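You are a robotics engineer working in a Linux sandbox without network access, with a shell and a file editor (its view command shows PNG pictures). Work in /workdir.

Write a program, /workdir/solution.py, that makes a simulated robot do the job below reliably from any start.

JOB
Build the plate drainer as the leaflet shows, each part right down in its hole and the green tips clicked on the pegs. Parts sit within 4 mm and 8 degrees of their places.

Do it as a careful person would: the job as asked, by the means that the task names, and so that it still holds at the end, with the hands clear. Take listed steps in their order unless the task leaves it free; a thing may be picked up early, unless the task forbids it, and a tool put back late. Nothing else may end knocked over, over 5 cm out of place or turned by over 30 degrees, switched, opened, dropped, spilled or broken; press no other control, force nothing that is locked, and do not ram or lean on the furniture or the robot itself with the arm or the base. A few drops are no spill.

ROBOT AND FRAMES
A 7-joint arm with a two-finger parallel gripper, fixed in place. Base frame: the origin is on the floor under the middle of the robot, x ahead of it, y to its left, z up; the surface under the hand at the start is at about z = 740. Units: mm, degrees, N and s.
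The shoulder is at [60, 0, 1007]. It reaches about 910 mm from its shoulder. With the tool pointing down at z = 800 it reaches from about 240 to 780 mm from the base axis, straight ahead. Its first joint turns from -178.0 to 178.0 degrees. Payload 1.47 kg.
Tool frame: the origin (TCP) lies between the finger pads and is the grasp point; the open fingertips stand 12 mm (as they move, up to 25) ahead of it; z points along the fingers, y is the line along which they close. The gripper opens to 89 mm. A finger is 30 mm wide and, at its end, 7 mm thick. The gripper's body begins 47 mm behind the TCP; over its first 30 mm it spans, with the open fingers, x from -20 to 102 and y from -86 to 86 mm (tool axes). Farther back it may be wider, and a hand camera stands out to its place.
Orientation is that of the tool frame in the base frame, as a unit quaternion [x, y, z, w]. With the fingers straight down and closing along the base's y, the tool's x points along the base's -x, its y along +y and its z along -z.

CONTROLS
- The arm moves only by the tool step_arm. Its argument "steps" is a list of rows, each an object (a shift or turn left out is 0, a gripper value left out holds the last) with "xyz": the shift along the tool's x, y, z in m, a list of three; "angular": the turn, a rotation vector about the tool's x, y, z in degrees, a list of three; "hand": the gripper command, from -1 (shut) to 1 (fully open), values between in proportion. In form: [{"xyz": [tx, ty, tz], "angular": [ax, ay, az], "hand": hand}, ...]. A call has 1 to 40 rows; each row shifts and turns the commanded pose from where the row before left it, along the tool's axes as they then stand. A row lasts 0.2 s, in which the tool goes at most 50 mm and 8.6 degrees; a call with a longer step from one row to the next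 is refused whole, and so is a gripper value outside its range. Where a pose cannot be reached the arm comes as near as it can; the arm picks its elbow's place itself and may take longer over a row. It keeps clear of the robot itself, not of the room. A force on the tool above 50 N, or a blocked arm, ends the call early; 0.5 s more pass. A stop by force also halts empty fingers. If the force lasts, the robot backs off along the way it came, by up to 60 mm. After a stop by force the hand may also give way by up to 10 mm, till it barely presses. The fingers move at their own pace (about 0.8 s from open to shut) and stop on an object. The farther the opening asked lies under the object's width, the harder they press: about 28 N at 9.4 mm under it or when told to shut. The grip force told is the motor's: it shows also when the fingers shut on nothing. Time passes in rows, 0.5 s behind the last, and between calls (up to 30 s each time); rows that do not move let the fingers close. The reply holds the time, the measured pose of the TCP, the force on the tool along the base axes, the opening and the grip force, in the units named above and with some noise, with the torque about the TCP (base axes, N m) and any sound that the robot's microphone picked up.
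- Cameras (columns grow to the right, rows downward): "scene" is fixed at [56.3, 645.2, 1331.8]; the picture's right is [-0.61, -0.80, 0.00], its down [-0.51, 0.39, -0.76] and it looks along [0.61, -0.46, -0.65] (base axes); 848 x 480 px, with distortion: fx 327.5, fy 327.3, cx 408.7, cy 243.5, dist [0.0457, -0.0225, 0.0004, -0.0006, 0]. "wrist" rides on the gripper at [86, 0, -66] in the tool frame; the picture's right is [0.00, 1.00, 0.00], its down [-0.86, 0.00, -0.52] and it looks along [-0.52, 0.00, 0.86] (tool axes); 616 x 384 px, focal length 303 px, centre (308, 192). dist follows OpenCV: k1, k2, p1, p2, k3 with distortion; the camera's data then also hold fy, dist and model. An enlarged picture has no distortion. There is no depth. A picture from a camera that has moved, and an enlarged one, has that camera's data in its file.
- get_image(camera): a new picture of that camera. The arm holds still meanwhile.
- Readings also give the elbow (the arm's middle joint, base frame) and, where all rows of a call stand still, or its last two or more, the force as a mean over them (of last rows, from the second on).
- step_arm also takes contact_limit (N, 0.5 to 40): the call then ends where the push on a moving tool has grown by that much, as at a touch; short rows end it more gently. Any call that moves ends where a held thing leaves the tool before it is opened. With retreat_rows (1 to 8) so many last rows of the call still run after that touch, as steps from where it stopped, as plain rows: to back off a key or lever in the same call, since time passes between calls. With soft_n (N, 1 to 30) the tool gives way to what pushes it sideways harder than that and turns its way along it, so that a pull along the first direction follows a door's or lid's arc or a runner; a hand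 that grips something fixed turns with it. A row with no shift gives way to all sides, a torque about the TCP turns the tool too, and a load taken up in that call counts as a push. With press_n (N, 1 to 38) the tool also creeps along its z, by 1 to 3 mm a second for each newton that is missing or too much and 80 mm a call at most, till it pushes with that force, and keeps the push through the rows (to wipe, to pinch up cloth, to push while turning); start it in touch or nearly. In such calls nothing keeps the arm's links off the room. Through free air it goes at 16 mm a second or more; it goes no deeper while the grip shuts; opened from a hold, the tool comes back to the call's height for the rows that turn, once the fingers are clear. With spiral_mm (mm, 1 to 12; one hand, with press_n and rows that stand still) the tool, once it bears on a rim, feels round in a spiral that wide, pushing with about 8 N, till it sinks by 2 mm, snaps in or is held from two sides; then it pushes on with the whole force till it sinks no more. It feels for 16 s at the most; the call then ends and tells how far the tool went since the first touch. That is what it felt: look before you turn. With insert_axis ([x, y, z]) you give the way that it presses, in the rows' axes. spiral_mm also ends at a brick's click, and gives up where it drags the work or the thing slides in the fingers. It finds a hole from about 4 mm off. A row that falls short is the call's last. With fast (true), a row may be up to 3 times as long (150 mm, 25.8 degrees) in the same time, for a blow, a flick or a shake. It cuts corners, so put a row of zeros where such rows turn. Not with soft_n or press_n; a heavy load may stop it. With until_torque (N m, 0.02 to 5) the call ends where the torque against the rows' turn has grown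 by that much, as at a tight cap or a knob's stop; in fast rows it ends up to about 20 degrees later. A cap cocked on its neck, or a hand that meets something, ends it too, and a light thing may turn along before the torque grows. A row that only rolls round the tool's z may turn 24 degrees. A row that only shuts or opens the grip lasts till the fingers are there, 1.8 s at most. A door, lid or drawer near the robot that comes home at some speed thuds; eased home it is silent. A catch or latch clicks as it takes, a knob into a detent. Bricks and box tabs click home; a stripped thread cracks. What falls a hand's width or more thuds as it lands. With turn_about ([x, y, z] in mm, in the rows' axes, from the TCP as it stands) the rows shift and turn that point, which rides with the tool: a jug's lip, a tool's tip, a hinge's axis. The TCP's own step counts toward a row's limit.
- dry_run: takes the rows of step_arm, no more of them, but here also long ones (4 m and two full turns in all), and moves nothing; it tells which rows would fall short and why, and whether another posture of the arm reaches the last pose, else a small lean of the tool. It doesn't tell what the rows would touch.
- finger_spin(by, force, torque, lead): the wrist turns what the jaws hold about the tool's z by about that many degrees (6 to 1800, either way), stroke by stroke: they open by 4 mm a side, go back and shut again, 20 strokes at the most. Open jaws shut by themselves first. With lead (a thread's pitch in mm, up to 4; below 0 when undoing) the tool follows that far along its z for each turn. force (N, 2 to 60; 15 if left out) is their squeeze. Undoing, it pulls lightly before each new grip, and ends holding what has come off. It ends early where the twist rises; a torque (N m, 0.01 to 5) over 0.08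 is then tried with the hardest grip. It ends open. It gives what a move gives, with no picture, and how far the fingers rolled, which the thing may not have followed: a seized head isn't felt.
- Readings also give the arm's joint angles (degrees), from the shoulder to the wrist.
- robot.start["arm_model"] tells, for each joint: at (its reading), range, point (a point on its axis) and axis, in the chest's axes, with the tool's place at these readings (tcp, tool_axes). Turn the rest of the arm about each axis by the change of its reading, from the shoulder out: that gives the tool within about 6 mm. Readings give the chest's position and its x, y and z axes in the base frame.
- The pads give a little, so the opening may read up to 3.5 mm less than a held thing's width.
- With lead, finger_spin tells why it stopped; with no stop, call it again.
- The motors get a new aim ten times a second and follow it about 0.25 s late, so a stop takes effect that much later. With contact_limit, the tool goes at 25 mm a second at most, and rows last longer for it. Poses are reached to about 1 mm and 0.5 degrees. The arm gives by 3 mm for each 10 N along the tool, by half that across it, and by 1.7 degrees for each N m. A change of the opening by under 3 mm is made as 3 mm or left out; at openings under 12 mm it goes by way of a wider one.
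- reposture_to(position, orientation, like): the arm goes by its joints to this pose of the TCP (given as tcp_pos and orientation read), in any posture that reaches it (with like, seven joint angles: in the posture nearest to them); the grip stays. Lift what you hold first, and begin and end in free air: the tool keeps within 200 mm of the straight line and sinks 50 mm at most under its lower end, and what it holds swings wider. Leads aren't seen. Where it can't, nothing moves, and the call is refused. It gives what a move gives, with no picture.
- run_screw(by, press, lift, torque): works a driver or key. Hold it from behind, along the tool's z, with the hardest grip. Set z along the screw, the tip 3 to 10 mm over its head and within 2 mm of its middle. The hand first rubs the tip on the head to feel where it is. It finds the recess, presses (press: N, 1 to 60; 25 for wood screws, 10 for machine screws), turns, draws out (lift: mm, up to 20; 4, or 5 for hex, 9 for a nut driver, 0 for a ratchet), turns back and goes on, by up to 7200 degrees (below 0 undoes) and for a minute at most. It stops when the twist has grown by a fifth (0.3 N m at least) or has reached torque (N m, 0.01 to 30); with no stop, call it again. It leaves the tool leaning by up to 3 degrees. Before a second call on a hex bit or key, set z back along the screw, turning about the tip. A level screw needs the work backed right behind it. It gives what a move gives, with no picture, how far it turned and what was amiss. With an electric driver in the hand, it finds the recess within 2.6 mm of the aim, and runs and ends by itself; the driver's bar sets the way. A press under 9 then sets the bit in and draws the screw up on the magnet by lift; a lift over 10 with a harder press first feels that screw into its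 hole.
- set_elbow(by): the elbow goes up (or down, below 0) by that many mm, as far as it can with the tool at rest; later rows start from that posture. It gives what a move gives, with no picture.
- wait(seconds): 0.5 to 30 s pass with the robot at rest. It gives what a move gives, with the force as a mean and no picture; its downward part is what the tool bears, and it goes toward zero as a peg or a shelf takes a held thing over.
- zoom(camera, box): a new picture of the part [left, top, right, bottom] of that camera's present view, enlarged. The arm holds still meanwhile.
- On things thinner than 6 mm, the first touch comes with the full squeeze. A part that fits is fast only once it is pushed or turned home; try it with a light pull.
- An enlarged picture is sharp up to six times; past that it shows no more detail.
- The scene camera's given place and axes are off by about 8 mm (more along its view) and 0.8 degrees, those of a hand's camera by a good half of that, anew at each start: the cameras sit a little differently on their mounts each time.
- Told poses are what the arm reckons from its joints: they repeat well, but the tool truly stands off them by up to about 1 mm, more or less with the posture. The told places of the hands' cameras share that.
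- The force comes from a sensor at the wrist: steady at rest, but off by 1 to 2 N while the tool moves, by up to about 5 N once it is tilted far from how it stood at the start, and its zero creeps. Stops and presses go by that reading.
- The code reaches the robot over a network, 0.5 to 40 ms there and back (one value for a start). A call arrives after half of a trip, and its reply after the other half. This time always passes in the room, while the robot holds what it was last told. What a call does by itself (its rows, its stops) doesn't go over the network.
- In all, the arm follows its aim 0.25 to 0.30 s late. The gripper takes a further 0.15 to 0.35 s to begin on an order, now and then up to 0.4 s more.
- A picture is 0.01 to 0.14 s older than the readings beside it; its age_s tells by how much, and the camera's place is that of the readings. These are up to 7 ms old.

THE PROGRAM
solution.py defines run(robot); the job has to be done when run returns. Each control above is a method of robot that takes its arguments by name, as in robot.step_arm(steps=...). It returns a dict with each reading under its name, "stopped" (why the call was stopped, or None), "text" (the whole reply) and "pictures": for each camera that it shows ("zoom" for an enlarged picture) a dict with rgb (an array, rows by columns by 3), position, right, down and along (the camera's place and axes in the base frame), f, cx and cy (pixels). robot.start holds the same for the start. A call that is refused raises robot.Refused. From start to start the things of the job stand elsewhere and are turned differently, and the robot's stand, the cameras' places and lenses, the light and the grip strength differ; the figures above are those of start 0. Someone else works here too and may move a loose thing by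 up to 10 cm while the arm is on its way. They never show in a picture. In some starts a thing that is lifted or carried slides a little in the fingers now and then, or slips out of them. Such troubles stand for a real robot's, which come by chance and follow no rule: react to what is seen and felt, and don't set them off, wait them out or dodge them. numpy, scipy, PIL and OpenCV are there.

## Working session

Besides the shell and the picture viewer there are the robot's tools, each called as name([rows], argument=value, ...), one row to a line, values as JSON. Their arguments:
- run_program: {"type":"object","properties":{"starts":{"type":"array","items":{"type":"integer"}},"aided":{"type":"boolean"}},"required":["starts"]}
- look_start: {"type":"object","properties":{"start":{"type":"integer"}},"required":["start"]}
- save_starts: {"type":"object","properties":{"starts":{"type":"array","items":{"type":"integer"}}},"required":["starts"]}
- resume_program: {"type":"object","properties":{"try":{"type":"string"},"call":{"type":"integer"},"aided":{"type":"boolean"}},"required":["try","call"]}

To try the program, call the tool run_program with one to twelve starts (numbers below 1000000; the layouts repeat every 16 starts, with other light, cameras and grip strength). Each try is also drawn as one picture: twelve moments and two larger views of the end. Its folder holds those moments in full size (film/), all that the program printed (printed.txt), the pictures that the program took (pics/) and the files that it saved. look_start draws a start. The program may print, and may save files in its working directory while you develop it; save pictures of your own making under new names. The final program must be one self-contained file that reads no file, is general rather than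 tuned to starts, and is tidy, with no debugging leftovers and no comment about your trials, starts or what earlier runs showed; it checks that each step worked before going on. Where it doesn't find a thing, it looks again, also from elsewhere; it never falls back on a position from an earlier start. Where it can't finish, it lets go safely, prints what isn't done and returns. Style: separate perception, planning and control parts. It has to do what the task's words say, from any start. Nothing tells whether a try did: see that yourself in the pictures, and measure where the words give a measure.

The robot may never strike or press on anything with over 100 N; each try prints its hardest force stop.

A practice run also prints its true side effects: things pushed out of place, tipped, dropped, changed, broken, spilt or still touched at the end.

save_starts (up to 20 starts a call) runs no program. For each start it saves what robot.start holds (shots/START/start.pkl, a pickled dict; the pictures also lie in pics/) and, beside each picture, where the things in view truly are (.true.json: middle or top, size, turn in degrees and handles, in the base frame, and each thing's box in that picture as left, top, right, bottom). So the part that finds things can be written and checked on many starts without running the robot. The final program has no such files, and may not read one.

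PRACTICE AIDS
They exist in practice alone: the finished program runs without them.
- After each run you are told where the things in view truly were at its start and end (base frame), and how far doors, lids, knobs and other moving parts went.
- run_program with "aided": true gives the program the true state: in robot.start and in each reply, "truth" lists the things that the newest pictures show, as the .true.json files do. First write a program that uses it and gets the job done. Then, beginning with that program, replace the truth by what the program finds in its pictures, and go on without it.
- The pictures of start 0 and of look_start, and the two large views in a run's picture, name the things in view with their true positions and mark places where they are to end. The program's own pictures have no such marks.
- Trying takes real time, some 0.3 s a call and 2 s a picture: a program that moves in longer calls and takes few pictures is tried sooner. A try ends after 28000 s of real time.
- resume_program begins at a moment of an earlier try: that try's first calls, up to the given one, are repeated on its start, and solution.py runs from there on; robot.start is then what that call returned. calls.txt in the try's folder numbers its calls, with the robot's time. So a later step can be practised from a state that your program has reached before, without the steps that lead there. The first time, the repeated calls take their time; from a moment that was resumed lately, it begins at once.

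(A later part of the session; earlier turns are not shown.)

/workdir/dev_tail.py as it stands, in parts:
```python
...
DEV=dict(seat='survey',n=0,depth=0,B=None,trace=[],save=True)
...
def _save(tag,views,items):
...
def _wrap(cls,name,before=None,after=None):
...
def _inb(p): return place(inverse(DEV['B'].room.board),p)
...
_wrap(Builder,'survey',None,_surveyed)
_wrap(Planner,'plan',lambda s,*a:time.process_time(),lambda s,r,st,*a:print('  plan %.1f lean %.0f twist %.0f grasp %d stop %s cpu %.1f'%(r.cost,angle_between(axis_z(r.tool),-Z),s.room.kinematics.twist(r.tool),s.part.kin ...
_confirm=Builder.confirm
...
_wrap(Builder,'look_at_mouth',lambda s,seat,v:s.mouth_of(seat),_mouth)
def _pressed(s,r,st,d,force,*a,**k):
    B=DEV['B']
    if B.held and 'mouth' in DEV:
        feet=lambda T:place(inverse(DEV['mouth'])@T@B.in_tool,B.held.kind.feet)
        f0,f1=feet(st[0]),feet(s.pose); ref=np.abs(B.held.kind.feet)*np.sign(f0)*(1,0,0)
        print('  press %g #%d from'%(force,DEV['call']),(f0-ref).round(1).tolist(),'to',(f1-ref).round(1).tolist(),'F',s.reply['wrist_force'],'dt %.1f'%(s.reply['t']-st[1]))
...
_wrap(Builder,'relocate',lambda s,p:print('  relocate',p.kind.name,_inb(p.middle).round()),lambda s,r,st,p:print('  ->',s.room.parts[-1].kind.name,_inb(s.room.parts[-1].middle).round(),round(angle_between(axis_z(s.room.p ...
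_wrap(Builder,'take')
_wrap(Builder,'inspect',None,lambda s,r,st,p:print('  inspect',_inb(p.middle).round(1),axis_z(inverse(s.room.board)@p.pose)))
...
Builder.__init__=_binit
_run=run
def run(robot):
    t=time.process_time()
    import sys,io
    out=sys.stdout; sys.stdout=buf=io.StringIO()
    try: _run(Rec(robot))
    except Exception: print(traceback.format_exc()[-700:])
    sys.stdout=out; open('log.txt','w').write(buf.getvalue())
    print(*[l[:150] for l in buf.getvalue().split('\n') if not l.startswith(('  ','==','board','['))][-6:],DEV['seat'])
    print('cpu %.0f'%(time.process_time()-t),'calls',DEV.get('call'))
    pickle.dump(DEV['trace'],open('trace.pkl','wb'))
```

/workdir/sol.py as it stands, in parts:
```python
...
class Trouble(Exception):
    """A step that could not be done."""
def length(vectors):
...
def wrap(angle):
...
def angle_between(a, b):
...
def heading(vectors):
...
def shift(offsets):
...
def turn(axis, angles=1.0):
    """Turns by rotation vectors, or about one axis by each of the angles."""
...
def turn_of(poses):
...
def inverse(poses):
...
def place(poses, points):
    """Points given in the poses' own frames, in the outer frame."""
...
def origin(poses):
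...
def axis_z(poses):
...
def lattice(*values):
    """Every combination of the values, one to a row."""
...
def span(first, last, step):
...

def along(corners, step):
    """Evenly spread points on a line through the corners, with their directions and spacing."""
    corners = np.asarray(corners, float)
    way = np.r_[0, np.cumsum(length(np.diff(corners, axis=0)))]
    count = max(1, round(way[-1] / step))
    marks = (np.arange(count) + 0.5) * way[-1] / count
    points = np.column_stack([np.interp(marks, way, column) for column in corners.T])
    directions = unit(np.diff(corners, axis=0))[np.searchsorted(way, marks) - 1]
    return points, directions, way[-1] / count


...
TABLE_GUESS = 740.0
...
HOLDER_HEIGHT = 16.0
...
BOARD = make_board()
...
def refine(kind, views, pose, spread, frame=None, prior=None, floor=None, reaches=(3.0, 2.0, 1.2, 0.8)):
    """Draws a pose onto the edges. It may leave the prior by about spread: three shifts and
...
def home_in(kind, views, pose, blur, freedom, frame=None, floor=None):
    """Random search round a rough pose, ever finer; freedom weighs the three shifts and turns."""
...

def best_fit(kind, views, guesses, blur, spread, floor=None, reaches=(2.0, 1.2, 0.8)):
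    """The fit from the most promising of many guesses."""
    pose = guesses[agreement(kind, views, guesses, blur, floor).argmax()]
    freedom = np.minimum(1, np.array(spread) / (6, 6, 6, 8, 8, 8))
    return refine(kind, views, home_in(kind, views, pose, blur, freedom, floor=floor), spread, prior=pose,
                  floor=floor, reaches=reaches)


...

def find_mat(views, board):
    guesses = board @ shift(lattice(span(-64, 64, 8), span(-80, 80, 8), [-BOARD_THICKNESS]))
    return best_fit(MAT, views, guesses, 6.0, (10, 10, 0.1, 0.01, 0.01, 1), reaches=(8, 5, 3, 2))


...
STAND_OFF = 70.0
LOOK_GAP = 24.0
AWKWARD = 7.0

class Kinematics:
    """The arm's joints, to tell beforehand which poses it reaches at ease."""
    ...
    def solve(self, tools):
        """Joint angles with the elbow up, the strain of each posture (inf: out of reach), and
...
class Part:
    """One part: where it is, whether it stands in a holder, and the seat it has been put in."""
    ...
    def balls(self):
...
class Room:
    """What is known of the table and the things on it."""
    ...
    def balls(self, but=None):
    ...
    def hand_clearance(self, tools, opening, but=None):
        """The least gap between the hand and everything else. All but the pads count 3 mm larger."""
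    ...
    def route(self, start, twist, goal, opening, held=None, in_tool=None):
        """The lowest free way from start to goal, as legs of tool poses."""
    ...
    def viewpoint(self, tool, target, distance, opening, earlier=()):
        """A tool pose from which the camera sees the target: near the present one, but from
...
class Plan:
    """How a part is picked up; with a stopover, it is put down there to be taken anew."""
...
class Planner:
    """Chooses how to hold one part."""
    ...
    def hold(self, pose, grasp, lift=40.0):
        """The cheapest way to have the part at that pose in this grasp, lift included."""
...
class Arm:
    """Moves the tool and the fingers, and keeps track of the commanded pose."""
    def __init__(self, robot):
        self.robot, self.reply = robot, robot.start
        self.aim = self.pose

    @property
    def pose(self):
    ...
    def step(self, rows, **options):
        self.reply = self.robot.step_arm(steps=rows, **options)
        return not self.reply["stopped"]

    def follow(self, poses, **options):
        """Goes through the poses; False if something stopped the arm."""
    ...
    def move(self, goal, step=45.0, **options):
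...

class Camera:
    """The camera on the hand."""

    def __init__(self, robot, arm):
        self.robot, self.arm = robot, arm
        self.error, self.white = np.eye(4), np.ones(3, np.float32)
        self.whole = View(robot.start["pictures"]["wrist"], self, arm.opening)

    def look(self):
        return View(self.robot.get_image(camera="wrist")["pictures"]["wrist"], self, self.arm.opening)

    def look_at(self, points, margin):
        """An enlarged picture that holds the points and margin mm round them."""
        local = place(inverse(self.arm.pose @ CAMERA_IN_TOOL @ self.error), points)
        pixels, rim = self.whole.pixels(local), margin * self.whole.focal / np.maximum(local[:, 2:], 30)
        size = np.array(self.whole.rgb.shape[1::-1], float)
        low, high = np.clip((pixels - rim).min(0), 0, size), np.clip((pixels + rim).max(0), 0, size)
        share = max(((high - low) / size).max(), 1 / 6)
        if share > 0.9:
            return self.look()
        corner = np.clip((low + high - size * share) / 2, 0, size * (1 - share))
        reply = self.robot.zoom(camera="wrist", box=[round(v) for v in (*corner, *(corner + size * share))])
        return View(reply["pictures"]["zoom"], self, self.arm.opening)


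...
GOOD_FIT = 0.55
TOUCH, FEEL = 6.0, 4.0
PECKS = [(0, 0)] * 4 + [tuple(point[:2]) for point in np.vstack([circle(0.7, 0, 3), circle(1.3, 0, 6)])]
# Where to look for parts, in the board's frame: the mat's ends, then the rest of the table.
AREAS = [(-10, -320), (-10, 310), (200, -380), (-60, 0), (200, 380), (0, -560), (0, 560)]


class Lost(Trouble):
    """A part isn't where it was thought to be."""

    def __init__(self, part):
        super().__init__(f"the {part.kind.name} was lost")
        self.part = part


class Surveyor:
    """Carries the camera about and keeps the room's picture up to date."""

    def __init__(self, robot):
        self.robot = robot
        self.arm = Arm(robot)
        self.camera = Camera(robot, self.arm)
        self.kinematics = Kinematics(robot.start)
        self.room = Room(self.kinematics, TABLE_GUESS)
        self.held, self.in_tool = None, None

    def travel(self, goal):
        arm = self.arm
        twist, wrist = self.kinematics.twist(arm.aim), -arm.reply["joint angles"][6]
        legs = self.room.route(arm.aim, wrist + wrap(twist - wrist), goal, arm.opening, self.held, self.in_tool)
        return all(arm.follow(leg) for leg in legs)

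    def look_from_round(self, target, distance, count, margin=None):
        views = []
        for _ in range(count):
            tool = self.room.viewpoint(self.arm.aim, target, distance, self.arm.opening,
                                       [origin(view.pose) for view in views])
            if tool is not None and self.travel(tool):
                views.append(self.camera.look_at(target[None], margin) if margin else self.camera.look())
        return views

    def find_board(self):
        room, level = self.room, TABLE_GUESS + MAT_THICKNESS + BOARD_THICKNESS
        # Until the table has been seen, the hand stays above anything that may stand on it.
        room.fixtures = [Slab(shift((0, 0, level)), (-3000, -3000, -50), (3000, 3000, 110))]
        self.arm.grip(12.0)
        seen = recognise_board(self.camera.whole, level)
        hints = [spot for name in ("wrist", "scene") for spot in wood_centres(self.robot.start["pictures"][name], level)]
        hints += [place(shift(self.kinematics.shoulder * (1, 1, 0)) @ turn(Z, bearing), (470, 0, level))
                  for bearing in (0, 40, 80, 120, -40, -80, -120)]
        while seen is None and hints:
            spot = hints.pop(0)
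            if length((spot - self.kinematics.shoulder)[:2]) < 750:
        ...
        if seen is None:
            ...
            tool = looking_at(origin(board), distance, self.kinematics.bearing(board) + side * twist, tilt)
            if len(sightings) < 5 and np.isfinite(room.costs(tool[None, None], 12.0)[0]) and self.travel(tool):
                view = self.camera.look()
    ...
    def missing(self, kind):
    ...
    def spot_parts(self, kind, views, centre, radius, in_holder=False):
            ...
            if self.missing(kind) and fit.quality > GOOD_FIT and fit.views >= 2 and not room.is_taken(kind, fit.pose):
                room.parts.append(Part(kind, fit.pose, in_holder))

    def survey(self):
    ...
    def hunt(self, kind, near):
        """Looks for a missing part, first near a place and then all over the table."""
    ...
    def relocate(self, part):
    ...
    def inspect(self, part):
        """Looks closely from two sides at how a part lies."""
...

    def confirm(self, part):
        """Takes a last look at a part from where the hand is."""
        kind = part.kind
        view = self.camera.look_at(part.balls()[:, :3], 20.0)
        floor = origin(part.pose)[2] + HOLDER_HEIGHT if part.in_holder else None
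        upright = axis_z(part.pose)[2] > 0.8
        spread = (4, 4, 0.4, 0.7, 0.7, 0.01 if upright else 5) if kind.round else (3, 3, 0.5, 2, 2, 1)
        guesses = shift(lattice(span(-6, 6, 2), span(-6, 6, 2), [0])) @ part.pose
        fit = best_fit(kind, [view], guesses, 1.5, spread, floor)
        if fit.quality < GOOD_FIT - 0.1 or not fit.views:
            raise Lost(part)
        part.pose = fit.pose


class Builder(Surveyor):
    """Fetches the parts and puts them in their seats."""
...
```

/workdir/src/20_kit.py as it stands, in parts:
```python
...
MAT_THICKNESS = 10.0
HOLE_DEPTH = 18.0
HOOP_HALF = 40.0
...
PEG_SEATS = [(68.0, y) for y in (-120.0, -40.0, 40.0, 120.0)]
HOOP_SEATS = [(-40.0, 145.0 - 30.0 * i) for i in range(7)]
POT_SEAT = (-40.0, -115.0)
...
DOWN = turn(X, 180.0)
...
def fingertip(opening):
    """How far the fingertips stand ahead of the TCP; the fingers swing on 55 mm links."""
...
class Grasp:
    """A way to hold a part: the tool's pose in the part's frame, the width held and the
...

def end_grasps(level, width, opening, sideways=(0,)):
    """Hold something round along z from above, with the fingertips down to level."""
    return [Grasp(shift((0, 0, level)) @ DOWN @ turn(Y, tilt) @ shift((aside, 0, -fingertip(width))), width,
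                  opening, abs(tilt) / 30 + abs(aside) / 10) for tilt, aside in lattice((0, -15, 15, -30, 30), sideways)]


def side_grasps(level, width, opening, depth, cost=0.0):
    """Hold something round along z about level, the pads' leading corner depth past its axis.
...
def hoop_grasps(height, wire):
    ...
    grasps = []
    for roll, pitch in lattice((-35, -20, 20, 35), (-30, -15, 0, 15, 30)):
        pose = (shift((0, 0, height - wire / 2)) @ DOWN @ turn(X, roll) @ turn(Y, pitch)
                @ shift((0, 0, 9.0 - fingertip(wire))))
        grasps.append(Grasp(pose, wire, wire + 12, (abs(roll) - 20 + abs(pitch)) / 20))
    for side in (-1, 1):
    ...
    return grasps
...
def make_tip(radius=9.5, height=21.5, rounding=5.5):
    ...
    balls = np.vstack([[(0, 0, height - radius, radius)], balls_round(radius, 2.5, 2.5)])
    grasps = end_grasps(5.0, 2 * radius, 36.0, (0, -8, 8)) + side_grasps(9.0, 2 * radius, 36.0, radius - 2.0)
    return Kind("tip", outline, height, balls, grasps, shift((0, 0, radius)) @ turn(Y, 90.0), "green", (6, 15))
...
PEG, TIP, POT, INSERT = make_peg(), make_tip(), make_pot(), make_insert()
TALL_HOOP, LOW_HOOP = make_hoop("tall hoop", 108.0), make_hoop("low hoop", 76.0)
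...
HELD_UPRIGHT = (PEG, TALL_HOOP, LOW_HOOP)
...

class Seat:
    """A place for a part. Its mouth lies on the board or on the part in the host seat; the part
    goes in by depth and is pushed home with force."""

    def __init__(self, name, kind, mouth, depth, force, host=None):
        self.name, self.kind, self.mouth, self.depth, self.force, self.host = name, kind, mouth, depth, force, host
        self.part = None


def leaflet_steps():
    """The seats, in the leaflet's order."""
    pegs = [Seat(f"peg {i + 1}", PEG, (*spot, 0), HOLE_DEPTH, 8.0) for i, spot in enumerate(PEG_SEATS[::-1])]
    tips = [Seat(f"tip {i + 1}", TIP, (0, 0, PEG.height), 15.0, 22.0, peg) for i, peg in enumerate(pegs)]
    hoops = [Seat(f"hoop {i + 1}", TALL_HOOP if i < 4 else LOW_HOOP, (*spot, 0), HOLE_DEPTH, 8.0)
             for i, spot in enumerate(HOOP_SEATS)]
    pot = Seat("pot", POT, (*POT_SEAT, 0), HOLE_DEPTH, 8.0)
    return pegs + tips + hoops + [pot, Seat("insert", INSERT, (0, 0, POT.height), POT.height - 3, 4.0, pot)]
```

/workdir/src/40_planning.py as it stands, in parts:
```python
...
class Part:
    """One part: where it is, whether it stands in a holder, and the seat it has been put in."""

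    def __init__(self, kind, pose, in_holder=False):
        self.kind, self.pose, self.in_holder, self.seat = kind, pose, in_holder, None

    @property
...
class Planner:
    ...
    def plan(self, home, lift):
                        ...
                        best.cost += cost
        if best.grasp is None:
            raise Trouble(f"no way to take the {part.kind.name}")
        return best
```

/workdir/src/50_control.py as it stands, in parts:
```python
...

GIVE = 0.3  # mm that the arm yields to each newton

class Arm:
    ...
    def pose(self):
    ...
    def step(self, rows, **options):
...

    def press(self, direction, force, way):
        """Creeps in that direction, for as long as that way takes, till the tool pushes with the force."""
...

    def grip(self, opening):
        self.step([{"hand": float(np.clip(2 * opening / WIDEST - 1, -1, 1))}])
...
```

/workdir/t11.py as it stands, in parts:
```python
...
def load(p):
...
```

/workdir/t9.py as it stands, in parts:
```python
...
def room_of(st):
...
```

```bash
cd /workdir && cat > t13.py <<'E'
from dv import *
exec(open('t9.py').read().split('for st in')[0])
for st in range(8):
    R=room_of(st); hs=[p for p in R.parts if not p.kind.round]
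    hs.sort(key=lambda p:place(inverse(R.board),p.middle)[1])
    print(st,' '.join('%s(%.0f,%.0f|%+.1f)'%(p.kind.name[0],*place(inverse(R.board),origin(p.pose))[:2],np.degrees(axis_z(inverse(R.board)@p.pose)[1])) for p in hs))
    print('   ',' '.join('%s(%.0f,%.0f,%.0f)'%(p.kind.name[:3],*place(inverse(R.board),p.middle)[:2],angle_between(axis_z(p.pose),Z)) for p in R.parts if p.kind.round), 'sh',place(inverse(R.board),R.kinematics.shoulder).round())
E
python3 t13.py
```

```text
0 l(-9,212|-0.1) t(-9,245|+3.9) l(-10,278|+0.2) t(-9,311|+3.4) t(-9,344|+3.5) l(-10,378|-0.6) t(-9,410|+3.9)
    peg(-55,-281,0) peg(-55,-393,0) peg(-55,-225,0) peg(-55,-337,0) ins(65,-375,0) pot(226,-372,90) tip(-204,-425,90) tip(-196,-308,1) tip(-198,-212,1) tip(-132,-372,1) sh [-441. -145.  231.]
1 l(-10,213|-0.4) t(-11,246|+3.3) l(-10,279|-0.7) t(-11,314|+2.2) t(-10,347|+2.1) l(-10,378|-0.1) t(-10,410|+3.9)
    peg(-56,-282,0) peg(-55,-338,0) peg(-55,-226,0) peg(-55,-394,0) ins(39,-331,0) pot(136,-318,0) tip(-149,-131,0) tip(-180,-269,1) tip(-172,-382,2) tip(-85,-328,0) sh [-509. -187.  231.]
2 l(-10,212|-0.4) t(-10,244|+4.1) l(-11,278|+0.1) t(-10,314|+1.9) t(-11,351|+0.1) l(-10,377|+0.2) t(-11,409|+4.2)
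    peg(-55,-281,0) peg(-55,-337,0) peg(-55,-393,0) peg(-55,-225,0) ins(87,-234,0) pot(141,-351,0) tip(-176,-154,0) tip(-93,-420,1) tip(-111,-278,1) tip(-212,-380,90) sh [-507. -188.  230.]
3 l(-10,212|+0.4) t(-10,246|+3.4) l(-11,278|-0.2) t(-10,311|+3.9) t(-9,344|+3.5) l(-10,377|+0.2) t(-10,411|+3.2)
    peg(-55,-282,0) peg(-55,-226,0) peg(-55,-393,0) peg(-55,-337,0) ins(55,-276,0) pot(223,-380,91) tip(-179,-283,1) tip(-96,-420,2) tip(-89,-265,1) tip(-211,-340,90) sh [-508.   13.  231.]
4 l(-10,212|+0.4) t(-9,245|+3.5) l(-10,278|-0.0) t(-9,311|+3.7) t(-9,344|+3.6) l(-10,377|+0.4) t(-11,413|+2.0)
    peg(-56,-337,0) peg(-56,-394,0) peg(-56,-281,0) peg(-56,-225,0) ins(133,-330,0) pot(53,-229,0) tip(-84,-403,1) tip(-198,-205,0) tip(-121,-272,1) tip(-200,-352,90) sh [-508.  -37.  229.]
5 l(-9,212|+0.0) t(-9,245|+3.9) l(-9,279|-0.6) t(-9,311|+3.5) t(-9,344|+3.4) l(-9,376|+0.3) t(-9,409|+4.0)
    peg(-56,-393,0) peg(-56,-281,0) peg(-56,-337,0) peg(-56,-225,0) ins(143,-281,0) pot(56,-331,0) tip(-131,-393,1) tip(-94,-246,0) tip(-139,-145,1) tip(-179,-347,0) sh [-391. -143.  231.]
6 l(-9,213|-1.4) t(-11,247|+2.3) l(-5,277|-0.3) t(-11,313|+2.1) t(-11,345|+2.4) l(-10,377|+0.3) t(-9,410|+1.7)
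    peg(-55,-281,0) peg(-55,-394,0) peg(-55,-337,0) peg(-55,-224,0) ins(249,-281,99) pot(66,-277,0) tip(-138,-170,0) tip(-173,-294,0) tip(-164,-394,0) tip(-88,-332,1) sh [-508. -138.  229.]
7 l(-10,212|-0.1) t(-10,246|+3.1) l(-10,278|-0.3) t(-10,312|+3.1) t(-10,344|+3.5) l(-10,376|+0.4) t(-11,414|+1.2)
    peg(-55,-393,0) peg(-55,-281,0) peg(-55,-337,0) peg(-55,-225,0) ins(107,-322,0) pot(27,-245,0) tip(-96,-358,0) tip(-148,-134,0) tip(-101,-247,1) tip(-111,-412,1) sh [-507. -138.  230.]
```

```bash
cd /workdir && python3 - <<'E'
import re
def sub(path,a,b,count=1):
    s=open(path).read(); assert a in s,(path,a); open(path,'w').write(s.replace(a,b,count))
K='src/20_kit.py'
sub(K,'HOLE_DEPTH = 18.0','HOLE_DEPTH = 18.5')
sub(K,'''def end_grasps(level, width, opening, sideways=(0,)):''','''def end_grasps(level, width, opening, sideways=(0,), cost=0.0):''')
sub(K,'''    return [Grasp(shift((0, 0, level)) @ DOWN @ turn(Y, tilt) @ shift((aside, 0, -fingertip(width))), width,
                  opening, abs(tilt) / 30 + abs(aside) / 10) for tilt, aside in lattice((0, -15, 15, -30, 30), sideways)]''',
'''    return [Grasp(shift((0, 0, level)) @ DOWN @ turn(Y, tilt) @ shift((aside, 0, -fingertip(width))), width, opening,
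                  cost + abs(tilt) / 30 + abs(aside) / 10) for tilt, aside in lattice((0, -15, 15, -30, 30), sideways)]''')
sub(K,'lattice((-35, -20, 20, 35), (-30, -15, 0, 15, 30))','lattice((-45, -32, -20, -10, 10, 20, 32, 45), (-30, -15, 0, 15, 30))')
sub(K,'(abs(roll) - 20 + abs(pitch)) / 20','(abs(abs(roll) - 20) + abs(pitch)) / 20')
sub(K,'''    grasps = end_grasps(5.0, 2 * radius, 36.0, (0, -8, 8)) + side_grasps(9.0, 2 * radius, 36.0, radius - 2.0)''',
'''    grasps = (end_grasps(5.0, 2 * radius, 36.0, (0, -7, 7, -11, 11)) + end_grasps(11.5, 2 * radius, 36.0, cost=3.0)
              + side_grasps(9.0, 2 * radius, 36.0, radius - 2.0))''')
s=open(K).read(); i=s.index('class Seat:')
open(K,'w').write(s[:i]+'''class Seat:
    """A place for a part. Its mouth lies on the board or on the part in the host seat, and the
    part goes in by depth."""

    def __init__(self, name, kind, mouth, depth=HOLE_DEPTH, host=None):
        self.name, self.kind, self.mouth, self.depth, self.host = name, kind, mouth, depth, host
        self.part = None


def leaflet_steps():
    """The seats, in the leaflet's order."""
    pegs = [Seat(f"peg {i + 1}", PEG, (*spot, 0)) for i, spot in enumerate(PEG_SEATS[::-1])]
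    tips = [Seat(f"tip {i + 1}", TIP, (0, 0, PEG.height), 12.5, peg) for i, peg in enumerate(pegs)]
    hoops = [Seat(f"hoop {i + 1}", TALL_HOOP if i < 4 else LOW_HOOP, (*spot, 0)) for i, spot in enumerate(HOOP_SEATS)]
    pot = Seat("pot", POT, (*POT_SEAT, 0))
    return pegs + tips + hoops + [pot, Seat("insert", INSERT, (0, 0, POT.height), 89.0, pot)]


''')
P='src/40_planning.py'
sub(P,'''    """One part: where it is, whether it stands in a holder, and the seat it has been put in."""

    def __init__(self, kind, pose, in_holder=False):
        self.kind, self.pose, self.in_holder, self.seat = kind, pose, in_holder, None
''','''    """One part: where it is, and the seat it has been put in."""

    def __init__(self, kind, pose):
        self.kind, self.pose, self.seat = kind, pose, None

    @property
    def upright(self):
        return axis_z(self.pose)[2] > 0.9

    @property
    def in_holder(self):
        return self.kind in HELD_UPRIGHT and self.upright
''')
sub(P,'''        if best.grasp is None:
            raise Trouble(f"no way to take the {part.kind.name}")
''','')
C='src/50_control.py'
s=open(C).read(); i=s.index('    def press('); j=s.index('    def grip(')
s=s[:i]+'''    def press(self, force, way=0.0):
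        """Creeps down, for as long as that way takes, till the tool pushes with the force.
        Tells whether a snap was heard."""
        axis = self.aim[:3, :3].T @ -Z
        self.step([{}] * min(40, 6 + int(way / 2.5)), press_n=force, insert_axis=axis.tolist())
        sunk = self.aim[2, 3] - self.pose[2, 3] + GIVE * max(0.0, self.reply["wrist_force"][2])
        self.aim = shift(-sunk * Z) @ self.aim
        return "snap" in (self.reply.get("heard") or "")

    def ease(self):
        """Takes the push off, and with it the bend that it has put into the arm."""
        self.press(1.5, 5.0)

'''+s[j:]
s=s.replace('GIVE = 0.3  # mm that the arm yields to each newton','GIVE = 0.7  # mm that the arm yields to each newton, pressing down')
open(C,'w').write(s)
E
python3 - <<'E'
import pickle
tr=pickle.load(open('/workdir/runs/011_start7/trace.pkl','rb'))
print([repr(r['heard']) for n,seat,k,r in tr if 'heard' in r])
print(sorted(set(r['width'] for n,seat,k,r in tr))[:5])
import numpy as np
st=pickle.load(open('/workdir/shots/7/start.pkl','rb')); print(st['arm_model']['range'])
J=np.array([r['joint angles'] for n,seat,k,r in tr]); print(J.min(0),J.max(0))
E
```

```text
["'snap'", "'snap'", "'snap'", "'snap'"]
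[6.1, 9.6, 9.9, 12.2, 15.7]
[[-175.0, 175.0], [-116.0, 118.0], [-175.0, 175.0], [-3.0, 181.0], [-175.0, 175.0], [-95.0, 178.0], [-175.0, 175.0]]
[  35.6  -33.7  -69.5   43.8  -23.2   26.8 -137.8] [101.2  54.5  12.6 152.   45.9 103.9  84.4]
```

```bash
cd /workdir && python3 - <<'E'
def sub(path,a,b,count=1):
    s=open(path).read(); assert a in s,(path,a); open(path,'w').write(s.replace(a,b,count))
G='src/10_geometry.py'
sub(G,'''def along(corners, step):''','''def variants(pose, frame, x=(0,), y=(0,), z=(0,), about_x=(0,), about_y=(0,)):
    """The pose under every combination of these shifts and turns in the frame."""
    moves = lattice(x, y, z, about_x, about_y, [0])
    return frame @ shift(moves[:, :3]) @ turn(moves[:, 3:]) @ inverse(frame) @ pose


def along(corners, step):''')
V='src/30_perception.py'
sub(V,'''def best_fit(kind, views, guesses, blur, spread, floor=None, reaches=(2.0, 1.2, 0.8)):''','''def best_fit(kind, views, guesses, blur, spread, floor=None, frame=None, reaches=(2.0, 1.2, 0.8)):''')
sub(V,'''    return refine(kind, views, home_in(kind, views, pose, blur, freedom, floor=floor), spread, prior=pose,
                  floor=floor, reaches=reaches)''','''    return refine(kind, views, home_in(kind, views, pose, blur, freedom, frame, floor), spread, frame, pose, floor,
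                  reaches)''')
sub(V,'''def find_mat(''','''def fit_at_rest(kind, views, pose):
    """Fits a part that stands or lies at about that pose."""
    frame, near = shift(place(pose, kind.middle)), span(-6, 6, 2)
    spread = (4, 4, 0.4, 0.7, 0.7, 0.01 if axis_z(pose)[2] > 0.9 else 5)
    return best_fit(kind, views, variants(pose, frame, near, near), 1.5, spread)


def fit_in_holder(kind, views, pose):
    """Fits a part that stands in a holder at about that pose; a hoop has room to lean there."""
    frame, near = pose @ shift(HOLDER_HEIGHT / 2 * Z), span(-4, 4, 2)
    leans, spread = ([0], (4, 4, 0.4, 0.7, 0.7, 0.01)) if kind.round else (span(-12, 12, 1.5), (2, 2, 0.5, 4, 0.7, 1))
    return best_fit(kind, views, variants(pose, frame, near, near, about_x=leans), 1.5, spread,
                    origin(pose)[2] + HOLDER_HEIGHT, frame)


def fit_in_seat(kind, views, home, pivot, floor):
    """Fits a part that may stand proud of its home pose, and lean about the pivot."""
    leans = span(-4, 4, 2)
    guesses = variants(home, pivot, z=span(0, 20, 2), about_x=leans, about_y=leans if kind.round else [0])
    return best_fit(kind, views, guesses, 1.5, (0.6, 0.6, 4, 3, 3 if kind.round else 1, 0.2), floor, pivot)


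def fit_in_hand(kind, views, expected, pads, spread):
    """Fits a held part: where it is expected, or else wherever it may have slid between the pads."""
    rough = home_in(kind, views, expected, 2.5, (1, 0.3, 0.6, 1, 1, 0.5), pads)
    fit = max((refine(kind, views, pose, spread, pads, expected) for pose in (expected, rough)),
              key=lambda fit: fit.quality)
    if fit.quality < 0.8:
        guesses = variants(expected, pads, x=span(-9, 9, 3), z=span(-6, 18, 3), about_y=span(-21, 21, 3),
                           about_x=[0] if kind.round else span(-18, 18, 3))
        slid = best_fit(kind, views, guesses, 2.5, (4, 1, 4, 4, 6, 2), frame=pads)
        fit = slid if slid.quality > fit.quality + 0.08 else fit
    return fit


def find_mat(''')
C='src/50_control.py'
sub(C,'''        self.aim = self.pose

    @property''','''        self.aim, self.snaps = self.pose, 0

    @property''')
sub(C,'''        return not self.reply["stopped"]
''','''        self.snaps += "snap" in (self.reply.get("heard") or "")
        return not self.reply["stopped"]

    def is_at(self, goal):
        miss = inverse(goal) @ self.pose
        return length(origin(miss)) < 4 and length(turn_of(miss)) < 2
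''')
sub(C,'''        """Creeps down, for as long as that way takes, till the tool pushes with the force.
        Tells whether a snap was heard."""''','''        """Creeps down, for as long as that way takes, till the tool pushes with the force."""''')
sub(C,'''        return "snap" in (self.reply.get("heard") or "")

    def ease''','''
    def ease''')
sub(C,'''    def press(''','''    def reposture(self, goal, joints):
        try:
            self.reply = self.robot.reposture_to(position=origin(goal).tolist(), like=joints.tolist(),
                                                 orientation=Rotation.from_matrix(goal[:3, :3]).as_quat().tolist())
        except self.robot.Refused:
            raise Trouble("the arm cannot change its posture") from None
        self.aim = self.pose

    def press(''')
sub(C,'''class Camera:''','''class Lost(Trouble):
    """A part isn't where it was thought to be."""

    def __init__(self, part):
        super().__init__(f"the {part.kind.name} was lost")
        self.part = part


class Mover:
    """Moves the hand through the room, with or without a part in it."""

    def __init__(self, robot):
        self.arm = Arm(robot)
        self.kinematics = Kinematics(robot.start)
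        self.room = Room(self.kinematics, TABLE_GUESS)
        self.held = self.grasp = self.in_tool = None

    @property
    def held_pose(self):
        return self.arm.pose @ self.in_tool

    def check_hold(self):
        if self.held and self.arm.reply["stopped"]:
            self.arm.grip(0.0)
        if self.held and self.arm.opening < 0.7 * self.grasp.width:
            part, self.held = self.held, None
            part.pose = self.held_pose
            raise Lost(part)

    def follow_route(self, goal):
        arm = self.arm
        twist, wrist = self.kinematics.twist(arm.aim), -arm.reply["joint angles"][6]
        for leg in self.room.route(arm.aim, wrist + wrap(twist - wrist), goal, arm.opening, self.held, self.in_tool):
            arm.follow(leg)
            self.check_hold()
            if not arm.is_at(leg[-1]):
                return False
        return True

    def travel(self, goal):
        """Goes by a free way; where the arm falls short, it takes its usual posture high up and tries again."""
        if self.follow_route(goal) or self.follow_route(goal):
            return
        bearing = self.kinematics.bearing(goal)
        above = shift(self.kinematics.shoulder) @ turn(Z, bearing) @ shift((430, 0, 130)) @ DOWN
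        self.arm.move(shift(max(0, above[2, 3] - self.arm.aim[2, 3]) * Z) @ self.arm.aim)
        self.arm.reposture(above, self.kinematics.solve(above[None])[0][0])
        self.check_hold()
        if not self.follow_route(goal):
            raise Trouble("the arm falls short of its goal")


class Camera:''')
J='src/60_job.py'
s=open(J).read()
i=s.index('class Lost('); j=s.index('    def find_board(')
s=s[:i]+'''class Surveyor(Mover):
    """Carries the camera about and keeps the room's picture up to date."""

    def __init__(self, robot):
        super().__init__(robot)
        self.start = robot.start
        self.camera = Camera(robot, self.arm)

    def reach_viewpoint(self, tool):
        try:
            self.travel(tool)
        except Trouble:
            return False
        return True

    def look_from_round(self, target, distance, count, margin=None):
        views = []
        for _ in range(count):
            tool = self.room.viewpoint(self.arm.aim, target, distance, self.arm.opening,
                                       [origin(view.pose) for view in views])
            if tool is not None and self.reach_viewpoint(tool):
                views.append(self.camera.look_at(target[None], margin) if margin else self.camera.look())
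        return views

'''+s[j:]
s=s.replace('self.robot.start["pictures"]','self.start["pictures"]').replace('12.0)[0]) and self.travel(tool):','12.0)[0]) and self.reach_viewpoint(tool):')
s=s.replace('Part(kind, fit.pose, in_holder)','Part(kind, fit.pose)')
s=s.replace('''TOUCH, FEEL = 6.0, 4.0
''','''TOUCH, FEEL = 6.0, 4.0
PUSHES, CLICK_PUSHES, FINGERTIP_PUSHES = (8.0, 14.0), (14.0, 17.0, 20.0), (16.0, 22.0, 28.0, 34.0)
PROUD = 2.4
''')
i=s.index('    def confirm(')
s=s[:i]+'''    def confirm(self, part):
        """Takes a last look at a part from where the hand is, and at the hoops that lean beside it."""
        views = [self.camera.look_at(part.balls()[:, :3], 20.0)]
        for other in self.room.parts:
            if (other is not part and other.in_holder and other.seat is None and not other.kind.round
                    and length(other.middle - part.middle) < 55):
                fit = fit_in_holder(other.kind, views, other.pose)
                other.pose = fit.pose if fit.quality > GOOD_FIT + 0.1 else other.pose
        fit = (fit_in_holder if part.in_holder else fit_at_rest)(part.kind, views, part.pose)
        if fit.quality < GOOD_FIT - 0.1 or not fit.views:
            raise Lost(part)
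        part.pose = fit.pose


'''
open(J,'w').write(s)
E
cat > src/70_build.py <<'E'
class Builder(Surveyor):
    """Fetches the parts and puts them in their seats."""

    def __init__(self, robot):
        super().__init__(robot)
        self.seats = leaflet_steps()

    def mouth_of(self, seat):
        """The frame of a seat's mouth, upright."""
        host = seat.host.part.pose if seat.host else self.room.board
        return shift(place(host, seat.mouth)) @ turn(Z, heading(self.room.board[:3, 0]))

    def home_of(self, seat):
        return self.mouth_of(seat) @ shift(-seat.depth * Z)

    # ---- taking and leaving

    def choose(self, seat):
        """A loose part for the seat, and how to take it: the nearest, unless another is much easier."""
        if self.missing(seat.kind):
            self.hunt(seat.kind, origin(self.arm.aim))
        loose = [part for part in self.room.parts if part.kind is seat.kind and part.seat is None]
        best = None, Plan()
        for part in sorted(loose, key=lambda part: length(part.middle - origin(self.room.board))):
            if not part.upright:
                self.inspect(part)
            plan = Planner(self.room, part).plan(self.home_of(seat), seat.depth + LOOK_GAP)
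            best = (part, plan) if plan.cost < best[1].cost else best
            if plan.cost < EASY:
                break
        if best[0] is None:
            raise Trouble(f"no {seat.kind.name} could be {'reached' if loose else 'found'}")
        return best

    def take(self, part, plan):
        """Picks a part up; False if a last look shows that the fingers have no room there."""
        arm, grasp = self.arm, plan.grasp
        in_part = inverse(part.pose) @ plan.tool
        arm.grip(grasp.opening)
        self.travel(plan.tool @ shift(-STAND_OFF * Z))
        self.confirm(part)
        tool = part.pose @ in_part
        if self.room.hand_clearance(tool @ shift(np.outer((0, -20, -40), Z)), grasp.opening, part).min() < 0:
            return False
        if not (arm.move(tool @ shift(-40 * Z), contact_limit=TOUCH) and arm.move(tool, 10.0, contact_limit=TOUCH)
                and abs(arm.grip(0.0) - grasp.width + 1) < 3):
            arm.grip(grasp.opening)
            arm.move(tool @ shift(-STAND_OFF * Z))
            raise Lost(part)
        # The fingers draw the part to their middle; across them it stays where it was.
        self.in_tool = shift(origin(inverse(arm.pose) @ tool) * (1, 0, 1)) @ inverse(in_part)
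        self.held, self.grasp = part, grasp
        arm.move(shift(30 * (axis_z(part.pose) if part.in_holder else Z)) @ arm.aim, 10.0)
        self.check_hold()
        return True

    def let_go(self):
        arm = self.arm
        self.held.pose, self.held = self.held_pose, None
        arm.grip(self.grasp.opening)
        arm.move(arm.aim @ shift(-STAND_OFF * Z), 20.0)

    def best_spin(self, pose, lift):
        """The turn of the held part about its own axis that suits that pose best."""
        grasp = Grasp(inverse(self.in_tool), self.grasp.width, self.grasp.opening, 0.0)
        return inverse(pose) @ Planner(self.room, self.held).hold(pose, grasp, lift).tool @ self.in_tool

    def put_down(self, pose):
        pose = pose @ self.best_spin(pose, 40.0)
        self.travel(shift(LOOK_GAP * Z) @ pose @ inverse(self.in_tool))
        self.look_in_hand([self.camera.look_at(self.held_points(), 10.0)])
        self.arm.move(shift(6 * Z) @ pose @ inverse(self.in_tool), contact_limit=TOUCH)
        self.arm.press(2.5, 10.0)
        self.check_hold()
        self.let_go()

    # ---- seating

    def held_points(self):
        return place(self.held_pose, self.held.kind.balls[:, :3])

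    def look_in_hand(self, views, sure_of_height=False):
        """Finds how the held part lies in the fingers."""
        tool = self.arm.pose
        pads = tool @ shift(Z * (fingertip(self.grasp.width) - 10))
        fit = fit_in_hand(self.held.kind, views, self.held_pose, pads, (2, 1, 0.1 if sure_of_height else 1.0, 3, 3, 2))
        self.in_tool = inverse(tool) @ fit.pose
        return fit

    def look_at_mouth(self, seat, views):
        if seat.host is None:
            fit = refine(BOARD, views, self.room.board, (2, 2, 0.7, 0.01, 0.01, 0.1), self.mouth_of(seat))
            return shift(place(fit.pose, seat.mouth)) @ turn(Z, heading(fit.pose[:3, 0]))
        host = seat.host.part
        host.pose = refine(host.kind, views, host.pose, (0.7, 0.7, 0.3, 1.5, 1.5, 0.01), shift(origin(host.pose)),
                           floor=self.room.board[2, 3], reaches=(4, 3, 2, 1.2, 0.8)).pose
        return self.mouth_of(seat)

    def line_up(self, seat, mouth, sure_of_height):
        """Looks at the held part and the mouth under it; returns the mouth's frame."""
        kind = self.held.kind
        ends = np.vstack([place(mouth, kind.feet), place(self.held_pose, kind.feet)])
        views = [self.camera.look_at(np.vstack([ends, self.held_points()]), 14.0)]
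        if kind is PEG:
            views.append(self.camera.look_at(ends, 14.0))
        self.look_in_hand(views, sure_of_height)
        return self.look_at_mouth(seat, views)

    def sunk(self, mouth):
        """How far the held part is in the mouth."""
        return -place(inverse(mouth) @ self.held_pose, self.held.kind.feet)[:, 2].min()

    def enter(self, seat):
        """Brings the held part over its seat and feels its way in; returns the mouth's frame."""
        arm, mouth = self.arm, self.mouth_of(seat)
        spin = self.best_spin(self.home_of(seat), seat.depth + LOOK_GAP)

        def tool_at(*offset):
            return mouth @ shift(offset) @ spin @ inverse(self.in_tool)

        self.travel(tool_at(0, 0, LOOK_GAP))
        for attempt, aside in enumerate(PECKS):
            if attempt % 3 == 1 or not attempt:
                if attempt:
                    arm.move(tool_at(0, 0, LOOK_GAP))
                self.check_hold()
                mouth = self.line_up(seat, mouth, attempt > 0)
                arm.move(tool_at(*aside, 10))
            arm.move(tool_at(*aside, 5))
            arm.move(tool_at(*aside, 2.5))
            arm.press(FEEL, 4.0)
            self.check_hold()
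            if self.sunk(mouth) > 2.2:
                return mouth
            if seat.host is None:
                # It stands on the board, which tells how far it sticks out of the fingers.
                self.in_tool = inverse(arm.pose) @ shift(self.sunk(mouth) * Z) @ self.held_pose
            arm.move(shift(6 * Z) @ arm.pose)
        raise Trouble(f"{seat.name} does not go in")

    def push_home(self, seat, mouth):
        arm, snaps = self.arm, self.arm.snaps
        if seat.depth - self.sunk(mouth) > 40:
            arm.move(shift((self.sunk(mouth) - seat.depth + 5) * Z) @ arm.aim, 10.0, contact_limit=TOUCH)
        for force in CLICK_PUSHES if seat.kind is TIP else PUSHES:
            arm.press(force, max(5.0, seat.depth - self.sunk(mouth)))
            if arm.snaps > snaps if seat.kind is TIP else self.sunk(mouth) > seat.depth - PROUD:
                break
        arm.ease()

    def click_with_fingertips(self, seat):
        """Pushes on a tip that the grip alone did not click; tells whether it is down now."""
        arm, snaps, part = self.arm, self.arm.snaps, seat.part
        on_top = Grasp(shift((TIP.height + 12) * Z) @ DOWN @ shift(-fingertip(0.0) * Z), 0.0, 0.0, 0.0)
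        arm.grip(0.0)
        self.travel(Planner(self.room, part).hold(self.home_of(seat) @ shift(8 * Z), on_top).tool)
        arm.press(FEEL, 20.0)
        for force in FINGERTIP_PUSHES:
            arm.press(force, 5.0)
            top = place(arm.pose, fingertip(0.0) * Z)[2] - place(self.home_of(seat), TIP.height * Z)[2]
            if arm.snaps > snaps or top < 0:
                break
        arm.ease()
        arm.move(shift(STAND_OFF * Z) @ arm.aim, 20.0)
        return arm.snaps > snaps or abs(top) < PROUD

    def check_seat(self, seat):
        """Looks whether a part is right down in its seat: from here, and if in doubt from two more sides."""
        part, home = seat.part, self.home_of(seat)
        pivot = shift(origin(seat.host.part.pose) - origin(home)) @ home if seat.host else home
        floor = None if seat.kind is TIP else self.mouth_of(seat)[2, 3]
        views = [self.camera.look_at(part.balls()[:, :3], 15.0)]
        for again in (False, True):
            if again:
                views = self.look_from_round(part.middle, 200 + part.kind.size, 2, part.kind.size + 15)
            fit = fit_in_seat(part.kind, views, home, pivot, floor)
            if fit.quality > GOOD_FIT - 0.1 and abs(fit.pose[2, 3] - home[2, 3]) < PROUD:
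                part.pose = fit.pose
                return True
        if fit.quality < GOOD_FIT - 0.1:
            raise Lost(part)
        part.pose = fit.pose
        return False

    def try_seat(self, seat):
        """One go at a seat; tells whether it is filled now."""
        part, plan = self.choose(seat)
        if not self.take(part, plan):
            return False
        if plan.stopover is not None:
            self.put_down(plan.stopover)
            return False
        snaps = self.arm.snaps
        self.push_home(seat, self.enter(seat))
        self.let_go()
        part.seat, seat.part = seat, part
        clicked = seat.kind is not TIP or self.arm.snaps > snaps or self.click_with_fingertips(seat)
        return self.check_seat(seat) and clicked

    def fill(self, seat):
        for _ in range(8):
            try:
                if self.try_seat(seat):
                    return
            except Lost as lost:
                self.relocate(lost.part)
            if seat.part:
                seat.part.seat, seat.part = None, None
        raise Trouble(f"{seat.name} could not be put in")

    def build(self):
        self.survey()
        for seat in self.seats:
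            self.fill(seat)
        self.arm.move(shift(60 * Z) @ self.arm.aim)


def run(robot):
    Builder(robot).build()
E
sed -i 's/^AWKWARD = 7.0/EASY, AWKWARD = 3.0, 7.0/' src/40_planning.py
python3 - <<'E'
def sub(path,a,b,count=1):
    s=open(path).read(); assert a in s,(path,a); open(path,'w').write(s.replace(a,b,count))
D='/workdir/dev_tail.py'
sub(D,"def _pressed(s,r,st,d,force,*a,**k):","def _pressed(s,r,st,force,*a,**k):")
sub(D,"if B.held and 'mouth' in DEV:","if force>1.6 and B.held and 'mouth' in DEV:")
sub(D,"s.room.kinematics.twist(r.tool),s.part.kind.grasps.index(r.grasp),None if r.stopover is None else _inb(place(r.stopover,s.part.kind.middle)).round(),time.process_time()-st)))","s.room.kinematics.twist(r.tool),s.part.kind.grasps.index(r.grasp),None if r.stopover is None else _inb(place(r.stopover,s.part.kind.middle)).round(),time.process_time()-st) if r.grasp else '  no plan'))")
sub(D,"_wrap(Builder,'take')","""_wrap(Builder,'take',None,lambda s,r,st,*a:r or print('  take: no room'))
_wrap(Builder,'travel'); _wrap(Builder,'check_hold'); _wrap(Arm,'reposture',lambda s,*a:print('  REPOSTURE',s.reply['joint angles']))
_wrap(Builder,'follow_route',None,lambda s,r,st,g:r or print('  SHORT',origin(inverse(g)@s.arm.pose),turn_of(inverse(g)@s.arm.pose),s.arm.reply['joint angles']))
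_wrap(Builder,'click_with_fingertips',None,lambda s,r,st,*a:print('  fingertips',r))
_fis=fit_in_seat
def fit_in_seat(kind,views,home,*a):
    f=_fis(kind,views,home,*a); DEV['prior']=home; _save('check',views,[(kind,f.pose,(255,0,0))])
    print('  check q %.2f off'%f.quality,place(inverse(home)@f.pose,kind.middle)-kind.middle,'tilt %.1f'%angle_between(axis_z(f.pose),Z)); return f
_wrap(Builder,'hunt',lambda s,k,n:print('  hunt',k.name,_inb(n).round()))
_spot=Builder.spot_parts
def _spot2(s,kind,views,*a):
    n=len(s.room.parts); _spot(s,kind,views,*a)
    if DEV['seat']!='survey': _save('hunt',views,[(p.kind,p.pose,(255,0,0)) for p in s.room.parts[n:]])
Builder.spot_parts=_spot2""")
sub(D,"_run=run\n","""_run=run
def _dump(s,seat):
    R=s.room
    pickle.dump(dict(board=R.board,level=R.table_level,parts=[(p.kind.name,p.pose,p.seat and p.seat.name) for p in R.parts],supports=[(x.pose,x.low,x.high) for x in R.supports],fixtures=[(x.pose,x.low,x.high) for x in R.fixtures],error=s.camera.error,white=s.camera.white,call=DEV.get('call'),start=s.start),open('state_%s.pkl'%seat.name.replace(' ',''),'wb'))
_wrap(Builder,'fill',_dump)
""")
sub(D,"start=s.start)","start={k:v for k,v in s.start.items() if k!='pictures'})")
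sub(D,"print(*[l[:150] for l in buf.getvalue().split('\\n') if not l.startswith(('  ','==','board','['))][-6:],DEV['seat'])",
"L=buf.getvalue().split('\\n'); print(*[l[:150] for l in L if not l.startswith(('  ','==','board','['))][-6:],DEV['seat'],{w:sum(w in l for l in L) for w in('relocate','SHORT','no room','fingertips','press 4 ','check q','snap') if any(w in l for l in L)})")
E
./build.sh dev_tail.py && python3 -m pyflakes sol.py; grep -n "in_holder" src/*.py t8.py t9.py
```

```text
src/30_perception.py:383:def fit_in_holder(kind, views, pose):
src/40_planning.py:116:    def in_holder(self):
src/60_job.py:87:    def spot_parts(self, kind, views, centre, radius, in_holder=False):
src/60_job.py:94:        if not in_holder:
src/60_job.py:96:        floor = room.table_level + MAT_THICKNESS + HOLDER_HEIGHT if in_holder else None
src/60_job.py:116:            if part.in_holder:
src/60_job.py:152:            if (other is not part and other.in_holder and other.seat is None and not other.kind.round
src/60_job.py:154:                fit = fit_in_holder(other.kind, views, other.pose)
src/60_job.py:156:        fit = (fit_in_holder if part.in_holder else fit_at_rest)(part.kind, views, part.pose)
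src/70_build.py:53:        arm.move(shift(30 * (axis_z(part.pose) if part.in_holder else Z)) @ arm.aim, 10.0)
t8.py:10:    pickle.dump(([(p.kind.name,p.pose,p.in_holder) for p in S.room.parts],[(s.pose,s.low,s.high) for s in S.room.supports],[(s.pose,s.low,s.high) for s in S.room.fixtures],S.room.table_level),open(f'tmp/room{st}.pkl','wb'))
python3.13: No module named pyflakes
```

run_program(starts=[0,8])

```text
start 0: the program ran to its end; ended at 349 s after 225 calls; force stops 0; side effects: drainer hoop2 is still touched; picture: runs/014_start0/film.png
truly, at the start (base frame, mm): tall plate hoop middle [490.0, 558.0, 804.0], turned -90.0 degrees; tall plate hoop middle [490.0, 492.0, 804.0], turned -90.0 degrees; tall plate hoop middle [490.0, 459.0, 804.0], turned -90.0 degrees; tall plate hoop middle [490.0, 393.0, 804.0], turned -90.0 degrees; low saucer hoop middle [490.0, 522.0, 788.0], turned -90.0 degrees; low saucer hoop middle [490.0, 423.0, 788.0], turned -90.0 degrees; low saucer hoop middle [490.0, 357.0, 788.0], turned -90.0 degrees; glass peg middle [445.0, -80.0, 807.0], turned -90.0 degrees; glass peg middle [445.0, -136.0, 807.0], turned -90.0 degrees; glass peg middle [445.0, -192.0, 807.0], turned -90.0 degrees; glass peg middle [445.0, -248.0, 807.0], turned -90.0 degrees; cutlery pot middle [726.0, -227.0, 768.0], turned 90.0 degrees; pot drain insert middle [565.0, -230.0, 809.0], turned 33.0 degrees; peg tip middle [302.0, -67.0, 751.0], turned -9.0 degrees; peg tip middle [304.0, -163.0, 751.0], turned 109.0 degrees; peg tip middle [368.0, -226.0, 761.0], turned 91.0 degrees
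truly, at the end (base frame, mm): tall plate hoop middle [490.0, 562.0, 804.0], turned -90.0 degrees; tall plate hoop middle [490.0, 496.0, 804.0], turned -90.0 degrees; tall plate hoop middle [493.0, 465.0, 859.0], turned -91.0 degrees; tall plate hoop middle [461.0, 293.0, 812.0], turned -90.0 degrees; low saucer hoop middle [490.0, 522.0, 788.0], turned -90.0 degrees; low saucer hoop middle [490.0, 423.0, 788.0], turned -90.0 degrees; low saucer hoop middle [490.0, 357.0, 788.0], turned -90.0 degrees; glass peg middle [568.0, 266.0, 815.0], turned -52.0 degrees; glass peg middle [568.0, 185.0, 815.0], turned -54.0 degrees; glass peg middle [568.0, 105.0, 815.0], turned -56.0 degrees; glass peg middle [568.0, 25.0, 815.0], turned -179.0 degrees; cutlery pot middle [726.0, -227.0, 768.0], turned 90.0 degrees; pot drain insert middle [565.0, -230.0, 809.0], turned 33.0 degrees; peg tip middle [568.0, 265.0, 872.0], turned 83.0 degrees; peg tip middle [568.0, 185.0, 872.0], turned 128.0 degrees; peg tip middle [568.0, 105.0, 872.0], turned 73.0 degrees
.enter(seat)) <run_path>.Trouble: the arm cannot change its posture   hoop 2 {'SHORT': 2, 'press 4 ': 9, 'check q': 10, 'snap': 4}
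cpu 34 calls 224

start 8: the program ran to its end; ended at 263 s after 189 calls; force stops 0; side effects: drainer tip0 is still touched; picture: runs/014_start8/film.png
truly, at the start (base frame, mm): tall plate hoop middle [93.0, 741.0, 804.0], turned -45.0 degrees; tall plate hoop middle [140.0, 695.0, 804.0], turned -45.0 degrees; tall plate hoop middle [163.0, 671.0, 804.0], turned -45.0 degrees; tall plate hoop middle [210.0, 625.0, 804.0], turned -45.0 degrees; low saucer hoop middle [119.0, 716.0, 788.0], turned -45.0 degrees; low saucer hoop middle [189.0, 646.0, 788.0], turned -45.0 degrees; low saucer hoop middle [235.0, 599.0, 788.0], turned -45.0 degrees; glass peg middle [513.0, 258.0, 807.0], turned -45.0 degrees; glass peg middle [552.0, 218.0, 807.0], turned -45.0 degrees; glass peg middle [592.0, 179.0, 807.0], turned -45.0 degrees; glass peg middle [631.0, 139.0, 807.0], turned -45.0 degrees; cutlery pot middle [651.0, 354.0, 797.0], turned 13.0 degrees; pot drain insert middle [736.0, 306.0, 809.0], turned -1.0 degrees; peg tip middle [451.0, 236.0, 761.0], turned -35.0 degrees; peg tip middle [507.0, 190.0, 761.0], turned -63.0 degrees; peg tip middle [523.0, 97.0, 761.0], turned 73.0 degrees
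truly, at the end (base frame, mm): tall plate hoop middle [91.0, 744.0, 804.0], turned -45.0 degrees; tall plate hoop middle [137.0, 697.0, 804.0], turned -45.0 degrees; tall plate hoop middle [161.0, 674.0, 804.0], turned -45.0 degrees; tall plate hoop middle [207.0, 627.0, 804.0], turned -45.0 degrees; low saucer hoop middle [119.0, 716.0, 788.0], turned -45.0 degrees; low saucer hoop middle [189.0, 646.0, 788.0], turned -45.0 degrees; low saucer hoop middle [235.0, 599.0, 788.0], turned -45.0 degrees; glass peg middle [355.0, 589.0, 815.0], turned -126.0 degrees; glass peg middle [412.0, 532.0, 815.0], turned -162.0 degrees; glass peg middle [468.0, 476.0, 815.0], turned -148.0 degrees; glass peg middle [525.0, 419.0, 815.0], turned -166.0 degrees; cutlery pot middle [651.0, 354.0, 797.0], turned 13.0 degrees; peg tip middle [356.0, 588.0, 886.0], turned -91.0 degrees; drainer base middle [392.0, 456.0, 763.0], turned -45.0 degrees; grey drainer board middle [378.0, 442.0, 754.0], turned -45.0 degrees; leaflet middle [647.0, 651.0, 873.0], turned -44.0 degrees
File "solution.py", line 1703, in run <run_path>.Trouble: tip 1 does not go in   tip 1 {'press 4 ': 17, 'check q': 4}
cpu 25 calls 189
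```

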